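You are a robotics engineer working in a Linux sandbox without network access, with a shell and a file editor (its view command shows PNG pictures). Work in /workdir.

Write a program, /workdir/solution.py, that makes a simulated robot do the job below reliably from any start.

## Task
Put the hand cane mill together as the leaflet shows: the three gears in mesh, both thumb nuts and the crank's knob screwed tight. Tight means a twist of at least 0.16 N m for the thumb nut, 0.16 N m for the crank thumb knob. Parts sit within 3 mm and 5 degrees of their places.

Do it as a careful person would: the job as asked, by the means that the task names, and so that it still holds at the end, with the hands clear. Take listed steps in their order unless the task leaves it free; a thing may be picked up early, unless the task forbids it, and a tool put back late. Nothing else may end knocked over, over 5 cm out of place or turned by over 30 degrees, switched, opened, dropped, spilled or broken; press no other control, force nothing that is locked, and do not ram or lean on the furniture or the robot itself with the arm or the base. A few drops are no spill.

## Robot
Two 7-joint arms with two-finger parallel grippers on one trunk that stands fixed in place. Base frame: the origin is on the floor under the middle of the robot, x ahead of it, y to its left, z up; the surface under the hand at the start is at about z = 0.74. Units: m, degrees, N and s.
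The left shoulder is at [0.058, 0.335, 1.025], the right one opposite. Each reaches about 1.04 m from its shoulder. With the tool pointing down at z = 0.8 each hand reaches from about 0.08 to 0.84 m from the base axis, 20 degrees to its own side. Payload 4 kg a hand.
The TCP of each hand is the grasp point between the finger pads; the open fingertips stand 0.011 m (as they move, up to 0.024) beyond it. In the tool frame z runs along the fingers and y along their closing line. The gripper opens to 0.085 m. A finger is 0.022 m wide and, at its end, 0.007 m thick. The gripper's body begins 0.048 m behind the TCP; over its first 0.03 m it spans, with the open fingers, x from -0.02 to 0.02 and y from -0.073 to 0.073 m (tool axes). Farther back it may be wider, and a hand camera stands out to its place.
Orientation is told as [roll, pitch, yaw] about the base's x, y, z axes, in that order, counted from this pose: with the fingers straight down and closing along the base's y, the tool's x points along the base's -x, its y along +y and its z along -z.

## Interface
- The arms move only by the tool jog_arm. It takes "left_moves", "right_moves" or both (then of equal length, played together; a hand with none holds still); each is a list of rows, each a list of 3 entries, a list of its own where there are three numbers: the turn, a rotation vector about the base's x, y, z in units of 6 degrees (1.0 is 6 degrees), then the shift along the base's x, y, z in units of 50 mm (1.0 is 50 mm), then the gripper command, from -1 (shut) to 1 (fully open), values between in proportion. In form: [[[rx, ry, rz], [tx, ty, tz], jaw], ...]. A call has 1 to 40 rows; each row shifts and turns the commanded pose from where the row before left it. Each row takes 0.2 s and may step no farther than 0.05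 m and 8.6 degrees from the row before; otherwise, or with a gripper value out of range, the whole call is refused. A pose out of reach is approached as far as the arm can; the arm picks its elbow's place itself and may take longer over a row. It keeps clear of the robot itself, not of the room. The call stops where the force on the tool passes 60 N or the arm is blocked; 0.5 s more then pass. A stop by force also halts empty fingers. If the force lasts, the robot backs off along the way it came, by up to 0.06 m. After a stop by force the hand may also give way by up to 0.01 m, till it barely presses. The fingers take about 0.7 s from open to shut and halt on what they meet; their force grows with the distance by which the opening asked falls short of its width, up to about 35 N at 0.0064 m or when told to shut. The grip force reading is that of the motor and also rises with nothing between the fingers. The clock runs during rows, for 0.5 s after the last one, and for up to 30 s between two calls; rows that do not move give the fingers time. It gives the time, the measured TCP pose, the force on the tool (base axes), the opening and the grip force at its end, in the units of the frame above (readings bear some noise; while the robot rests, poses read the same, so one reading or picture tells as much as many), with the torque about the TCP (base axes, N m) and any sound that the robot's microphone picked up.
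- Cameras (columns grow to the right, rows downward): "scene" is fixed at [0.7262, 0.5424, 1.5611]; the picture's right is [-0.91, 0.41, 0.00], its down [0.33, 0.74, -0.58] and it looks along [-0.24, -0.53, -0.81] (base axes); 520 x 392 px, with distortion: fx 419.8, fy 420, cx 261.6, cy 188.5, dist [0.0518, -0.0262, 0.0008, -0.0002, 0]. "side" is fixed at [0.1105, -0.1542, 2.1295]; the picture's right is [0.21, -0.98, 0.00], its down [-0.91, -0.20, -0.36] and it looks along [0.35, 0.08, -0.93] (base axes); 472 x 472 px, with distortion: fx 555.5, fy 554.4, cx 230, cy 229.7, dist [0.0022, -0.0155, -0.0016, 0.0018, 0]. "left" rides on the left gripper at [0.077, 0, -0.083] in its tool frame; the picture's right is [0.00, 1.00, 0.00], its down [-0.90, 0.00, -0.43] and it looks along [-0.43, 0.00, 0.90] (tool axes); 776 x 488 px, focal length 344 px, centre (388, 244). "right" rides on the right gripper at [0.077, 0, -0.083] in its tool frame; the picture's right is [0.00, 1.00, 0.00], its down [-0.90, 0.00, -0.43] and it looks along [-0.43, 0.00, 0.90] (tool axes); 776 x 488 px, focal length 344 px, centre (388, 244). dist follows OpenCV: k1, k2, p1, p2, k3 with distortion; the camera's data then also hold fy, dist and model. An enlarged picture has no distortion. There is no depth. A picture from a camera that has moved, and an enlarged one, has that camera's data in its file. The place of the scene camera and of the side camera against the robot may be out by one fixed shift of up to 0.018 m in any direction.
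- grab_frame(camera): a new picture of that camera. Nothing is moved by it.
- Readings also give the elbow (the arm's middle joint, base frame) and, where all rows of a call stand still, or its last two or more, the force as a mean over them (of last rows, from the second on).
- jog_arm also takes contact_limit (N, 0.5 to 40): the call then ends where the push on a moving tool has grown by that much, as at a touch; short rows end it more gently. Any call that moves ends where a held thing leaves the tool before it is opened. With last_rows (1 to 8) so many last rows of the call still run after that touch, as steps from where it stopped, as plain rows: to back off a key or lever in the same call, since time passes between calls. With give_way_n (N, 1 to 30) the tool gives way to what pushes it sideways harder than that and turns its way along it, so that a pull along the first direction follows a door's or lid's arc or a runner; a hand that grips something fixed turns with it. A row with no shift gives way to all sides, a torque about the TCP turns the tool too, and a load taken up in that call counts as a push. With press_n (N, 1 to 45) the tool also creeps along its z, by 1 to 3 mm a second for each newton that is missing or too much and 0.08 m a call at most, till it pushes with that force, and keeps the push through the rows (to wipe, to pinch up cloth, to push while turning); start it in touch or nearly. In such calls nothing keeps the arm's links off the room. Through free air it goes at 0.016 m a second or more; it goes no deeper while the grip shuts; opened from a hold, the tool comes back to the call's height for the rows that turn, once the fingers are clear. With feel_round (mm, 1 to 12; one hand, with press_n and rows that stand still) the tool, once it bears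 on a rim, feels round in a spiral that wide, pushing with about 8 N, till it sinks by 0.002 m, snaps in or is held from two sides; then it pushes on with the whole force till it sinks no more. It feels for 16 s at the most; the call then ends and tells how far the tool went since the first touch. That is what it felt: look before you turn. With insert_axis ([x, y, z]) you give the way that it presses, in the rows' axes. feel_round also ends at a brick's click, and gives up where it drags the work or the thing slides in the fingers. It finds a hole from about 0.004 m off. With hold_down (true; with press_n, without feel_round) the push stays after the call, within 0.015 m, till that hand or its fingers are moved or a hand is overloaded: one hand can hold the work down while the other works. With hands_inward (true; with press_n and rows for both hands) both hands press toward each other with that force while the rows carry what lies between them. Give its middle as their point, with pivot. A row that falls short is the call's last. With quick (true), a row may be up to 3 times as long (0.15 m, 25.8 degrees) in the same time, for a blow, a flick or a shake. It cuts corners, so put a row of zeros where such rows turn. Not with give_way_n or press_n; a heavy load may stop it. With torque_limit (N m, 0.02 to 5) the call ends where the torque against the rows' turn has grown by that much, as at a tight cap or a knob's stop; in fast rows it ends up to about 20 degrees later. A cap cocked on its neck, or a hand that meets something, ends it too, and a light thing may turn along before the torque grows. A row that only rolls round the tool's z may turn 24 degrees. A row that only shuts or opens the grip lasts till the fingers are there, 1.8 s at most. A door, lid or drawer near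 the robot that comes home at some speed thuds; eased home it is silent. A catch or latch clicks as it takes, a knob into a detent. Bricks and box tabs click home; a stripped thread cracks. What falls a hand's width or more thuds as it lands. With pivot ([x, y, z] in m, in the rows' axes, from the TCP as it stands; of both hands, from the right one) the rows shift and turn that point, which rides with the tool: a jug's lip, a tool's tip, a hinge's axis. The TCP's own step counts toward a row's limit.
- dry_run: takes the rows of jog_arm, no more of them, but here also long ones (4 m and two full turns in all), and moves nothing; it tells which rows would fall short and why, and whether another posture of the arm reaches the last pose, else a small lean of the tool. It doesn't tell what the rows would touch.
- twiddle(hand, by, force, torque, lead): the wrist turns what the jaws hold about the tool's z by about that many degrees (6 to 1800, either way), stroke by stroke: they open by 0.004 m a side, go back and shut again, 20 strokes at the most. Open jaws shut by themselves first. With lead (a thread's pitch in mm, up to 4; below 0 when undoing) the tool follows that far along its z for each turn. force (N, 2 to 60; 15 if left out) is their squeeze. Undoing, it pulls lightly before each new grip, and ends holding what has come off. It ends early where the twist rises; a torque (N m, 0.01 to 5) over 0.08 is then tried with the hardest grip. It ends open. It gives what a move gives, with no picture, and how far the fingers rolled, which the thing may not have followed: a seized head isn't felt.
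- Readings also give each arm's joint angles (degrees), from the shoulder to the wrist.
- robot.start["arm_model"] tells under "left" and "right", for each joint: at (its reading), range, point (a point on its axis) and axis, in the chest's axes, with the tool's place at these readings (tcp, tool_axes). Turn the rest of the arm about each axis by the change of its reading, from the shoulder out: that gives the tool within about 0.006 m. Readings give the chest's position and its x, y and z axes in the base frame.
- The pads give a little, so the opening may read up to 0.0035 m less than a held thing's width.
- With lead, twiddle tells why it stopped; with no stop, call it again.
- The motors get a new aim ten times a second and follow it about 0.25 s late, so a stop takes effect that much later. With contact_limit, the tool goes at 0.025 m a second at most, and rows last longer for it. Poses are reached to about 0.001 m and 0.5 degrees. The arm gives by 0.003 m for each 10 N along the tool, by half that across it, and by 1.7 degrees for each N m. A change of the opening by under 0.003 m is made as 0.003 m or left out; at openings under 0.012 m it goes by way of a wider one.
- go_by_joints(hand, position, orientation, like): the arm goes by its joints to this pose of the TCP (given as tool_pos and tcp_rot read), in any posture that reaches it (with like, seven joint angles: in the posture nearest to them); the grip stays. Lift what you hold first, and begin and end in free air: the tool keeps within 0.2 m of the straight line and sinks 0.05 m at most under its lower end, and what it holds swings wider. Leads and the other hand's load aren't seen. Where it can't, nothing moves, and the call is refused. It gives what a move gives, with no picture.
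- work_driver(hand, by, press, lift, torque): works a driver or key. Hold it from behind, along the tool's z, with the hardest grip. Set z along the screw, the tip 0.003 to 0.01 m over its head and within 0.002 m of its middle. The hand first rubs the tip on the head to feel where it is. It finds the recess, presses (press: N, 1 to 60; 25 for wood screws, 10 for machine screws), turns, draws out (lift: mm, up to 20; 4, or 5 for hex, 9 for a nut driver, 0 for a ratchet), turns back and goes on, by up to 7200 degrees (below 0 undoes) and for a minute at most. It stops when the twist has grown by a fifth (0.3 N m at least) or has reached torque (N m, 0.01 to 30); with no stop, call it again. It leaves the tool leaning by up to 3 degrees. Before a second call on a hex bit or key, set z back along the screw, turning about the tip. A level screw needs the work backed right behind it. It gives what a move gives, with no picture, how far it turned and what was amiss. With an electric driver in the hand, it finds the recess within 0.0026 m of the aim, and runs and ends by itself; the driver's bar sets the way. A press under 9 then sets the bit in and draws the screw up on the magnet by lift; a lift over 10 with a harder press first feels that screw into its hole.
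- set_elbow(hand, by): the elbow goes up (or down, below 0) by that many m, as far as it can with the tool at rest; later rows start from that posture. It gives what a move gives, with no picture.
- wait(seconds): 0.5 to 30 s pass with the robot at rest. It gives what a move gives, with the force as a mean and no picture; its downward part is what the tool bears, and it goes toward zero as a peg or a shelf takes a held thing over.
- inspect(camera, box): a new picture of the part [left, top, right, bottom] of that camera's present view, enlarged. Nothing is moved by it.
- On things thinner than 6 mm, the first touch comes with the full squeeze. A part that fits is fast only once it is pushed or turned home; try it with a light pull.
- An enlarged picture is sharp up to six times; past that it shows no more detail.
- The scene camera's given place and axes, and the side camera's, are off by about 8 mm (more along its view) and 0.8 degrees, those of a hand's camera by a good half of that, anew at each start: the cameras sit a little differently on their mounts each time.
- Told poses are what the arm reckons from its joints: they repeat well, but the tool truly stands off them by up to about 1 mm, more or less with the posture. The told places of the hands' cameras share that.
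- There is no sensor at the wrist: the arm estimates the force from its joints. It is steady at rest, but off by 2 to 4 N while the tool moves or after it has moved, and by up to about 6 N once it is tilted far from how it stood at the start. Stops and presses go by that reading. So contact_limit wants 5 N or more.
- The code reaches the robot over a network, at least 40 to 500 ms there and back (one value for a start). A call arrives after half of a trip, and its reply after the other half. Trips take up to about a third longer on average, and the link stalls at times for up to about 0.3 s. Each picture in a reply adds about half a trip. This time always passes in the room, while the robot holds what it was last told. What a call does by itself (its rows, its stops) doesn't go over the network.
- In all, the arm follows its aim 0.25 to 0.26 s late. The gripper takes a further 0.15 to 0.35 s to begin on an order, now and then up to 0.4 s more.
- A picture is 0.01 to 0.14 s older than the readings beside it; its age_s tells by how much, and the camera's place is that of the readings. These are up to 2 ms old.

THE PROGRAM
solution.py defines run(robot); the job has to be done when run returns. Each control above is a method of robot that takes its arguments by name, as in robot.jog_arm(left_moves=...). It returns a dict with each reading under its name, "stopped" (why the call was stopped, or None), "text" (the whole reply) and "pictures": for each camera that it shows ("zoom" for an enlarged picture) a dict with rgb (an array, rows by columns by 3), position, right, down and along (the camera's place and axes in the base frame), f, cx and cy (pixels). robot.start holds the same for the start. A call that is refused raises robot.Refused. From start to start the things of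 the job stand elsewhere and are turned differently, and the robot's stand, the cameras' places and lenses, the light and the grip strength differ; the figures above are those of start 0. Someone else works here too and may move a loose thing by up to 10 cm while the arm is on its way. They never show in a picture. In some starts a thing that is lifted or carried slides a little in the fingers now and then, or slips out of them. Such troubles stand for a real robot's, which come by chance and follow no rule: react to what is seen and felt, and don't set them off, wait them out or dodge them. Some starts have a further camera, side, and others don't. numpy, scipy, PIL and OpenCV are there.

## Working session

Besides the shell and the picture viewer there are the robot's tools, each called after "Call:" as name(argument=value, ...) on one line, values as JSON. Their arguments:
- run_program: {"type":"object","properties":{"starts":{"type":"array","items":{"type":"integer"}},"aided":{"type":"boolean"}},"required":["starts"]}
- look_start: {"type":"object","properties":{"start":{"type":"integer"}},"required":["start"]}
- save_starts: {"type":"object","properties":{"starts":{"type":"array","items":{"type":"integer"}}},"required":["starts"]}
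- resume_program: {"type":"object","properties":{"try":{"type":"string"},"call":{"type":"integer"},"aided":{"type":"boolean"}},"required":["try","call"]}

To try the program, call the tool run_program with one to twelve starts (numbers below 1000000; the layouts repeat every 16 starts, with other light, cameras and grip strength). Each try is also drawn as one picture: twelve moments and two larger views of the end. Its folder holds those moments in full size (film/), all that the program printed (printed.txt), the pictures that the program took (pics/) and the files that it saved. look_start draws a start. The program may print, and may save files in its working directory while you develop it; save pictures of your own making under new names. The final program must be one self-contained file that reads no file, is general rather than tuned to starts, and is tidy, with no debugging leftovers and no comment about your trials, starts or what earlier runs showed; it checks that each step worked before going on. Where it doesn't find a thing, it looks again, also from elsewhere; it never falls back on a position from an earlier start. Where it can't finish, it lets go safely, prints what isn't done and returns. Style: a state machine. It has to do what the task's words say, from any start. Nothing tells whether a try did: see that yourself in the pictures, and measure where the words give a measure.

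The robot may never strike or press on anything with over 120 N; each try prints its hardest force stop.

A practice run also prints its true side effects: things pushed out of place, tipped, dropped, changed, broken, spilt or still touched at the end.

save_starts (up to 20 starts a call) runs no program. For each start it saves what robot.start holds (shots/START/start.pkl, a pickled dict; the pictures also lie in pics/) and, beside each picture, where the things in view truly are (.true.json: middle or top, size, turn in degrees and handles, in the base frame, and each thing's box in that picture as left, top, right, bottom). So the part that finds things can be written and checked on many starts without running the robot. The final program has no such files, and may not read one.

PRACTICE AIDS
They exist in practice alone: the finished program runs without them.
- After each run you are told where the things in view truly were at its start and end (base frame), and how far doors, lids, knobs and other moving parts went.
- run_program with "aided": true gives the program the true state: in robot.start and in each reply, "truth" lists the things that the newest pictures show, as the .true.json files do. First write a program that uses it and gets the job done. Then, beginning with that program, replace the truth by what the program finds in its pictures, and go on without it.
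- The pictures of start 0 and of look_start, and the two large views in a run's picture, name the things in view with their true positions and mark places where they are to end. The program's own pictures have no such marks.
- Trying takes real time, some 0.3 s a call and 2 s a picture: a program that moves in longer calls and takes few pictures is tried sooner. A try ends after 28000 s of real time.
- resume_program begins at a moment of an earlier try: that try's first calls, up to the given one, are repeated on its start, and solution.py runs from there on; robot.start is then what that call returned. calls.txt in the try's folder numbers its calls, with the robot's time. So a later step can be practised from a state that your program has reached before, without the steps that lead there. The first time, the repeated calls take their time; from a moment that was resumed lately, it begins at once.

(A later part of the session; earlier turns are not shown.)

```bash
cd /workdir && cat src/34_calibration.py; grep -h " mill [0-9]" runs/02[0-9]*/log.txt | awk '{print $4}' | sort -n | awk '{a[NR]=$1} END{print NR, a[1],a[2],a[3],a[5],a[10],a[20],a[int(NR/10)],a[int(NR/2)]}'; grep -n "scene.base\|self.base" src/*.py | grep -v DEV | cut -c1-150
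```

```text
# ---------------------------------------------------------------- calibrating a hand's camera

CLOSE_SIGHT = np.repeat([0.5 * MM, np.radians(0.12)], 3)
WIDE_SIGHT = np.concatenate([np.array([0.6, 0.6, 3]) * MM, np.radians([2, 2, 0.2])])
MOUNT_SPREAD = np.repeat([5 * MM, np.radians(0.6)], 3)
BOARD_COLOUR = np.array([1.03, 1, 0.94])


def sight_base(view, guess, half_width=12 * MM):
    """The base as this one view has it, whatever the camera's error."""
    heights = [guess.raised(z * MM) for z in (0, -3, 3, -6, 6, -9, 9, -12, 12)]
    return align(BASE, heights, [view], half_width, stiffness(8, 1.5), count=4)


class Calibration:
    """What a camera has seen of the base and of its own pads, which tells how it truly sits."""

    def __init__(self, mount, base):
        self.mount, self.base, self.sightings, self.anchors = mount, base, [], []
        mount.error = Pose()

    def note_base(self, view, fit, noise):
        if fit.support > 0.45:
            self.sightings.append((view.told, view.camera.inverse() @ fit.pose, noise))

    def note_pads(self, view, tool, width):
        """Find the pads near where the sightings of the base put them."""
        pads, view.blockers = pad_faces_shape(width), []
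        shifts = np.array(list(itertools.product(range(-4, 5), repeat=3))) * MM
        placings = best_placings([EdgeMap(view, 0.1, 0.4 * MM)], pads, [tool], shifts, 6, 0.9 * MM)
        fits = [fit_pose(pads, pose, [view], stiffness(5, 0.02), 0.8, end_mm=0.12) for _, pose in placings]
        fit = max(fits, key=lambda fit: fit.support - 30 * tool.gap(fit.pose)[0])
        DEV.log('pads', fit.support, tool.local(fit.pose.p) * 1000)  #DEV
        if fit.support > 0.5 and tool.gap(fit.pose)[0] < 4.5 * MM:
            self.anchors.append((view.told, view.camera.local(fit.pose.p), tool.p))

    def refine(self, views):
        """Take in whole pictures: the base, seen far from their middles, shows how the camera is rolled."""
        level = stiffness((4, 4, 0.05), (0.01, 0.01, 1))
        for view in views:
            if view.shows(self.base(BASE.flesh)).mean() > 0.4:
                self.note_base(view, fit_pose(BASE, self.base, [view], level, 3.0, end_mm=0.3), WIDE_SIGHT)
        self.solve()

    def balance(self, views):
        """Learn the camera's colour cast from the work board."""
        P = self.base((grid_shifts(0.14, 0.007) * [1, 2.7, 0]) - 22 * MM * UP)
        colours = [view.rgb[tuple(view.project(P[view.shows(P)]).round().astype(int).T[::-1])] for view in views]
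        colour = np.median(np.vstack(colours), 0)
        self.mount.gains = np.float32(BOARD_COLOUR * colour[1] / colour)

    def solve(self):
        """Set the camera's error and the base so that all agrees; return the discord, about 1 when all is well."""
        def unpack(x):
            return nudged(Pose(), x[:6]), Pose(x[6:9], turn_z(x[9]))

        def misses(x):
            error, base = unpack(x)
            gaps = [difference(told @ error @ seen, base) / noise for told, seen, noise in self.sightings]
            gaps += [((told @ error)(seen) - true) / (0.1 * MM) for told, seen, true in self.anchors]
            return np.concatenate(gaps + [x[:6] / MOUNT_SPREAD])

        start = np.concatenate([np.zeros(6), self.base.p, [self.base.yaw]])
        best = least_squares(misses, start, loss="soft_l1", x_scale="jac")
        self.mount.error, self.base = unpack(best.x)
        DEV.log('calib', len(self.sightings), len(self.anchors), 'mount', self.mount.error.p * 1000, rotvec(self.mount.error.R), 'base', self.base.p * 1000, self.base.yaw, 'discord', np.sqrt(np.mean(best.fun[:-6] ** 2)))  #DEV
        return np.sqrt(np.mean(best.fun[:-6] ** 2))


669 0.27 0.29 0.29 0.30 0.35 0.38 0.44 0.57
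src/34_calibration.py:19:        self.mount, self.base, self.sightings, self.anchors = mount, base, [], []
src/34_calibration.py:41:            if view.shows(self.base(BASE.flesh)).mean() > 0.4:
src/34_calibration.py:42:                self.note_base(view, fit_pose(BASE, self.base, [view], level, 3.0, end_mm=0.3), WIDE_SIGHT)
src/34_calibration.py:47:        P = self.base((grid_shifts(0.14, 0.007) * [1, 2.7, 0]) - 22 * MM * UP)
src/34_calibration.py:63:        start = np.concatenate([np.zeros(6), self.base.p, [self.base.yaw]])
src/34_calibration.py:65:        self.mount.error, self.base = unpack(best.x)
src/40_scene.py:62:        self.base = base
src/40_scene.py:76:                if (np.abs(self.base.local(part.middle)[:2]) < np.array([BASE_TOP.x[1], BASE_TOP.y[1]]) * MM).all()]
src/40_scene.py:124:                        + [(part.shape, self.base.inverse() @ part.pose) for part in self.seated()])
src/44_planning.py:99:        self.seat = scene.base @ step.seat
src/44_planning.py:225:        tools = meeting_tools(giver.side).shifted(self.scene.base.p * [1, 0, 1])
src/44_planning.py:228:        costs = 100 * (tools.p[:, 2] - self.scene.base.p[2]) + self.sag(tools, poses) + self.sag(takers, poses)
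src/44_planning.py:287:    spots = scene.base(spots[np.abs(spots[:, 0] - BOARD_TOP.x[0]) > kind.shape.radius / MM + 5] * MM)
src/44_planning.py:298:             + penalties + 600 * np.maximum(0.08 - room, 0)[:, None] + 60 * np.abs(spots[:, 1:2] - scene.base.p[1]))
src/46_looking.py:66:        fit = fit_pose(mill, scene.base, [view], stiffness((0.8, 0.8, 0.5), 0.03), 1.2, [(part.shape, seat)])
src/46_looking.py:67:        aligned.append(view.shifted(scene.base.p - fit.pose.p).tinted(part.kind.looks.edge_tint))
src/48_finding.py:48:    spots = scene.base(np.column_stack([x.ravel(), y.ravel(), np.full(x.size, top.z)]) * MM)
src/48_finding.py:92:    bottom = pose(kind.shape.skin)[:, 2].min() - scene.base.p[2]
src/48_finding.py:130:        poses = [scene.base @ at_mm(x, y, TABLE_TOP.z, yaw) for yaw in range(-36, 37, 2)]
src/48_finding.py:136:    return Thing(LEAFLET, fit.pose, 5) if fit.support > 0.45 else Thing(BACKGROUND, scene.base, 5)
src/48_finding.py:143:    P, votes, seeing = scene.base(grid * MM), np.zeros(len(grid)), np.zeros(len(grid))
src/48_finding.py:157:            cloths.append(Thing(shape, scene.base @ at_mm(*middle, TABLE_TOP.z, yaw), 1))
src/50_survey.py:77:    scene.clutter = scene.clutter + [Thing(TABLE, scene.base.raised(TALLEST_PART), 5)]
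src/50_survey.py:94:        poses = [Pose((x, y, scene.base.p[2]), turn_z(yaw)) for yaw in range(-180, 180, 3)]
src/50_survey.py:99:            return Pose((*fit.pose.p[:2], scene.base.p[2]), turn_z(fit.pose.yaw))
src/50_survey.py:105:    calibration = Calibration(arm.mount, scene.base)
src/50_survey.py:109:    target = scene.base.raised(0.02).p
src/50_survey.py:115:        calibration.note_base(view, sight_base(view, scene.base), CLOSE_SIGHT)
src/50_survey.py:131:            views.append(look_down(scene, arm, scene.base((x - offset, y + offset, -BASE_HEIGHT))))
src/60_job.py:113:            signs += self.search(views, (scene.base.p, 1.0) if self.searches else None)
src/60_job.py:115:                signs += self.search_round(scene.base.p, (25, 40, 50), 5)
src/60_job.py:137:        begun = [part for part in scene.loose(step.kind) if over_seat(part, scene.base @ step.seat)]
src/60_job.py:219:        self.seat = self.scene.base @ self.step.seat
src/60_job.py:263:        tool = steadying(self.scene, arm, crank, self.scene.base @ self.step.seat).tool
src/60_job.py:306:        fit = fit_pose(scene.mill(), scene.base, [view], stiffness((0.8, 0.8, 0.5), 0.03), 1.2, held)
src/60_job.py:307:        shift = fit.pose.p - scene.base.p
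src/60_job.py:419:        scene, top = self.scene, (self.scene.base @ self.step.seat).raised(BUSH_HEIGHT * MM).p
src/60_job.py:446:        seat = scene.base @ step.seat
src/60_job.py:501:        seat, loaded = self.step and scene.base @ self.step.seat, self.arm and self.arm.load
```

```bash
cd /workdir; ls; ls bak dev src; wc -l src/*.py
```

```text
bak
dev
pics
runs
shots
solution.py
src
start0
truth_all.txt
bak:
solution_f.py
solution_h.py
solution_i.py
src_a
src_b
src_c
src_d
src_e
src_e0
src_f
src_g
src_h
src_i

dev:
askew.py
base.py
build.py
cal005.pkl
cal005.py
devlib.py
drop.py
e70.py
e71.py
e72.py
ed.py
held.pkl
lg.sh
lint.py
m_base.py
m_parts.py
measure.py
mont.py
mounts.pkl
mounts_old.pkl
off.py
ov.py
pm.py
rp.py
sv.py
t1.py
t10.py
t11.py
t12.py
t13.py
t2.py
t20.py
t21.py
t22.py
t23.py
t3.py
t30.py
t31.py
t32.py
t33.py
t34.py
t35.py
t36.py
t37.py
t38.py
t39.py
t4.py
t40.py
t41.py
t42.py
t43.py
t44.py
t45.py
t46.py
t5.py
t50.py
t51.py
t52.py
t53.py
t54.py
t55.py
t56.py
t57.py
t58.py
t59.py
t6.py
t60.py
t61.py
t62.py
t63.py
t64.py
t65.py
t7.py
t70.py
t71.py
t72.py
t73.py
t74.py
t75.py
t76.py
t77.py
t78.py
t79.py
t8.py
t80.py
t81.py
t82.py
t83.py
t84.py
t85.py
t86.py
t87.py
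t9.py
x1.py
x2.py
x3.py
x4.py
x5.py
xlib.py
xu.py

src:
00_header.py
10_geometry.py
20_shapes.py
22_gripper.py
30_vision.py
32_search.py
34_calibration.py
36_kinds.py
40_scene.py
42_arm.py
44_planning.py
46_looking.py
48_finding.py
50_survey.py
60_job.py
    15 src/00_header.py
   298 src/10_geometry.py
   201 src/20_shapes.py
    61 src/22_gripper.py
   220 src/30_vision.py
   153 src/32_search.py
    69 src/34_calibration.py
   156 src/36_kinds.py
   129 src/40_scene.py
   238 src/42_arm.py
   359 src/44_planning.py
    74 src/46_looking.py
   261 src/48_finding.py
   132 src/50_survey.py
   531 src/60_job.py
  2897 total
```

```bash
cd /workdir; cat src/36_kinds.py
```

```text
# ---------------------------------------------------------------- kinds of part and the leaflet's steps

Grip = collections.namedtuple("Grip", "tool hold width cost opening")
ALL_ROUND = range(0, 360, 15)
ANY_PITCH = sorted({sign * pitch for sign in (-1, 1)
                    for pitch in (0, 4, 7, 10, 15, 22, 30, 38, 45, 60, 75, 90, 105, 120, 135, 150, 165, 180)})[1:]
SMALL_PITCH = (0, -5, 5, -10, 10, -20, 20)
SIDEWAYS = (-105, -90, -75, -60, 60, 75, 90, 105)
SIDE_ROOM, LEAST_SIDE_ROOM = 5, 2.5
LETTING_GO = 3
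MAKESHIFT = 320


def grips(point, width, depth, spins=ALL_ROUND, pitches=ANY_PITCH, rolls=(0,), cost=0, aside=0):
    """Ways to pinch a part at a point, with the fingertips reaching past it by depth (mm).

    A pitch turns the tool about its closing line; a roll has the pads meet the faces askew.
    """
    found, point, offset = [], np.array(point) * MM, np.array([aside, 0, depth - tip_reach(width)]) * MM
    for spin, pitch, roll in itertools.product(spins, pitches, rolls):
        R = turn_z(spin) @ turn((0, 1, 0), pitch) @ DOWN
        tool = Pose(point + R @ offset, R).turned(turn(R[:, 0], roll), point)
        found.append(Grip(tool, tool.inverse(), width, cost + 2 * abs(roll), width + 2 * SIDE_ROOM))
    return found


def face_grips(point, width, depth, cost=MAKESHIFT, asides=(0,)):
    """Ways to pinch a part by two faces that lie across its axis."""
    lengthwise = Pose(np.array(point) * MM, turn((1, 0, 0), 90))
    return [grip._replace(tool=lengthwise @ grip.tool, hold=grip.hold @ lengthwise.inverse())
            for aside in asides
            for grip in grips((0, 0, 0), width, depth, (0, 180), range(0, 360, 10), cost=cost, aside=aside)]


def corner_grips(point, width, spins=ALL_ROUND):
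    """Ways to pinch a part with the corners of the pads, where the hand has to lean past something."""
    return [grip for aside in (-7, 7)
            for grip in grips(point, width, 2, spins, ALL_ROUND, cost=MAKESHIFT + 10, aside=aside)]


class Looks:
    """How a kind of part shows when it lies about.

    rests: the tilts (degrees) in which it lies on a level top; leans: further tilts, against an edge
    spins: the turns about its own axis that a search has to tell apart
    faint: whether its edges have to be picked out by its colour
    """

    def __init__(self, tint, rests, leans, spins=(0,), faint=False):
        self.tint, self.rests, self.leans, self.spins = tint, rests, leans, spins
        self.edge_tint = tint if faint else None


class Kind:
    """One kind of part.

    period: the turn about its axis after which it looks the same (0 for a round part)
    drop: from how far above its seat (mm) it may be let go
    margin: how far the hands keep away from it while it lies about (mm)
    """

    def __init__(self, name, shape, count, looks, grips, period=0, drop=0, margin=2.5, heavy=False):
        self.name, self.shape, self.count, self.looks, self.grips = name, shape, count, looks, grips
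        self.period, self.drop, self.margin, self.heavy = period, drop, margin, heavy
        self.tools = Pose.stack([grip.tool for grip in grips])
        self.holds = Pose.stack([grip.hold for grip in grips])
        self.costs = np.array([grip.cost for grip in grips], float)

    @functools.lru_cache(maxsize=None)
    def admits(self, index):
        """Whether the part leaves the opened gripper room to come to this grip."""
        grip = self.grips[index]
        skin = gripper_shape(grip.opening).skin
        if any(self.shape.distance(grip.tool.backed(d * MM)(skin)).min() < MM for d in (0, 20)):
            return False
        return self.shape.distance(grip.hold.inverse()(gripper_shape(grip.width).skin)).min() > -0.7 * MM


def roller_grips(square_middle):
    """By the square, by the neck, across the drum, or by the drum's two end faces."""
    return (grips((0, 0, square_middle), 10, 7, range(0, 360, 90), cost=4) + grips((0, 0, 84), 14, 5)
            + grips((0, 0, 47), 44, 12, cost=6) + grips((0, 0, 47), 44, 7, range(0, 360, 10), SIDEWAYS, cost=12)
            + face_grips((0, 0, 46), 60, -9.5, cost=16))


def thumb_grips(head_middle, top):
    return (grips((0, 0, head_middle), 30, 6) + grips((0, 0, head_middle), 30, 2, cost=8)
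            + corner_grips((0, 0, head_middle), 30) + face_grips((0, 0, top / 2), top, 0))


RED, GREEN, ORANGE = Tint(3, 18, (0.3, 1)), Tint(138, 25, (0.3, 1)), Tint(28, 14, (0.6, 1))
BRASS, STEEL, BLACK = Tint(38, 22, (0.3, 1)), Tint(saturation=(0, 0.2), value=(0.3, 1)), Tint(value=(0, 0.33))
ROLLER_LOOKS = Looks(STEEL, (0, 90), (74, 82, 98, 106))
THUMB_LEANS = (15, 30, 45, 60, 75, 90, 120, 145, 165)

GUIDE = Kind("cane guide", guide_shape(), 1, Looks(RED, (0, 90), (60, 75, 105, 120), faint=True),
             grips((0, 0, 53), 6, 8, (0, 180)) + grips((0, 0, 48), 32, 8, (90, 270), cost=6)
             + grips((0, 0, 11), 6, 8, (0, 180), cost=15)
             + [grip for z in (31, 14, 48) for depth in (2, 0.7)
                for grip in grips((0, 0, z), 32, depth, (90, 270), cost=21 - 3 * depth + 0.2 * abs(z - 31))]
             + corner_grips((0, 0, 31), 32, (90, 270)) + face_grips((0, 0, 31), 62, 1, asides=(0, -8, 8)),
             period=180, drop=2)
BUSH = Kind("bronze bush", bush_shape(), 3, Looks(BRASS, (0, 180, 70, 90), (18, 36, 54, 112, 135, 160)),
            grips((0, 0, 15.5), 28, 6) + grips((0, 0, 15.5), 28, 2.5, cost=5) + grips((0, 0, 5.5), 20, 3.5, cost=8)
            + corner_grips((0, 0, 15.5), 28) + corner_grips((0, 0, 5.5), 20) + face_grips((0, 0, 9.75), 20, -2),
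            drop=5)
SHORT_ROLLER = Kind("short roller", roller_shape(110), 2, ROLLER_LOOKS, roller_grips(100), 90, 3, 5, heavy=True)
LONG_ROLLER = Kind("long roller", roller_shape(122.5, 134), 1, ROLLER_LOOKS, roller_grips(110), 90, 3, 5, heavy=True)
SLEEVE = Kind("spacer sleeve", sleeve_shape(), 2, Looks(BLACK, (0, 90), (70, 80)),
              grips((0, 0, 58), 18, 9) + grips((0, 0, 35), 18, 7, cost=6) + grips((0, 0, 12), 18, 9, cost=6)
              + [grip for z in (58, 35, 12) for grip in grips((0, 0, z), 18, 4, ALL_ROUND, SIDEWAYS, cost=18)]
              + corner_grips((0, 0, 35), 18) + face_grips((0, 0, 35), 70, 2),
              drop=12, margin=4)
BRIDGE = Kind("mill bridge", bridge_shape(), 1, Looks(GREEN, (0,), (8, 16), (0, 90, 180, 270)),
              grips((0, 0, 5), 58, 4.5, (90, 270), SMALL_PITCH, (0, -4, 4, -7, 7, -10, 10))
              + grips((0, 0, 5), 58, 2, (90, 270), SMALL_PITCH, (0, -4, 4), cost=10)
              + [grip for y in (-50, 0, 50)
                 for grip in corner_grips((0, y, 5), 58, (90, 270)) + face_grips((0, y, 5), 10, -15)],
              period=360, drop=6)
NUT = Kind("thumb nut", thumb_shape(14.8, 8, 4, 14, 4.3), 2, Looks(STEEL, (0, 180), THUMB_LEANS), thumb_grips(9, 14))
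GEAR = Kind("brass gear", gear_shape(), 3, Looks(BRASS, (0, 180), (14, 28, 45, 90, 145, 165), (0, 7.5, 15, 22.5)),
            grips((0, 0, 16), 22, 4.5) + grips((0, 0, 16), 22, 1, cost=8)
            + grips((0, 0, 5), 54, 4, range(0, 360, 30), cost=20)
            + corner_grips((0, 0, 16), 22) + corner_grips((0, 0, 5), 54, range(0, 360, 30))
            + face_grips((0, 0, 5), 10, -14),
            period=90, drop=3)
CRANK = Kind("mill crank", crank_shape(), 1, Looks(STEEL, (0,), (15, 80, 95), (90, 270)),
             grips((0, 0, 6), 24, 4.5, (90, 270), SMALL_PITCH, (0, -4, 4))
             + grips((0, 28, 7), 16, 4, (90, 270), cost=20) + grips((0, -35, 7), 16, 4, (90, 270), cost=30)
             + grips((*HANDLE, 40), 18, 9, (0, 180), cost=40) + corner_grips((*HANDLE, 35), 18)
             + [grip for y in (-48, -30, 28) for grip in face_grips((0, y, 7.35), 7, 6)],
             period=360, drop=2)
KNOB = Kind("crank thumb knob", thumb_shape(15.15, 8.5, 6, 18, 3.4), 1, Looks(BLACK, (0, 180), THUMB_LEANS),
            thumb_grips(12, 18))

ROLLERS, KEYED, THREADED = [LONG_ROLLER, SHORT_ROLLER], [GEAR, CRANK], [NUT, KNOB]
FAMILIES = ([BRIDGE], [GEAR], [GUIDE], [BUSH], [SLEEVE], ROLLERS, [CRANK], [KNOB], [NUT])
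KINDS = [kind for family in FAMILIES for kind in family]
SQUARES = {SHORT_ROLLER: square_shape(110), LONG_ROLLER: square_shape(122.5, 134), GEAR: gear_bore_shape()}

# seat: the part's place on the base; entry: how far above it (mm) the part first meets the mill;
# period: the turn about its axis after which the seat is the same (0 where any turn will do).
Step = collections.namedtuple("Step", "kind seat entry period")

STEPS = (
    [Step(GUIDE, SLOT, 10, 180)]
    + [Step(BUSH, at_mm(*at, -11.5), 11.5, 0) for at in HOLES]
    + [Step(kind, at_mm(*at, -8), 16, 0) for kind, at in zip((SHORT_ROLLER, SHORT_ROLLER, LONG_ROLLER), HOLES)]
    + [Step(SLEEVE, at_mm(*at, 0), 98, 0) for at in STUDS]
    + [Step(BRIDGE, at_mm(0, 0, 70), 56, 360)]
    + [Step(NUT, at_mm(*at, 80), 18, 0) for at in STUDS]
    + [Step(GEAR, at_mm(*at, 82, yaw), entry, 90) for at, yaw, entry in zip(HOLES[::-1], (0, 24.5, 5.5), (44, 20, 20))]
    + [Step(CRANK, at_mm(*HOLES[2], 104), 22, 360), Step(KNOB, at_mm(*HOLES[2], 116), 10, 0)]
)
```

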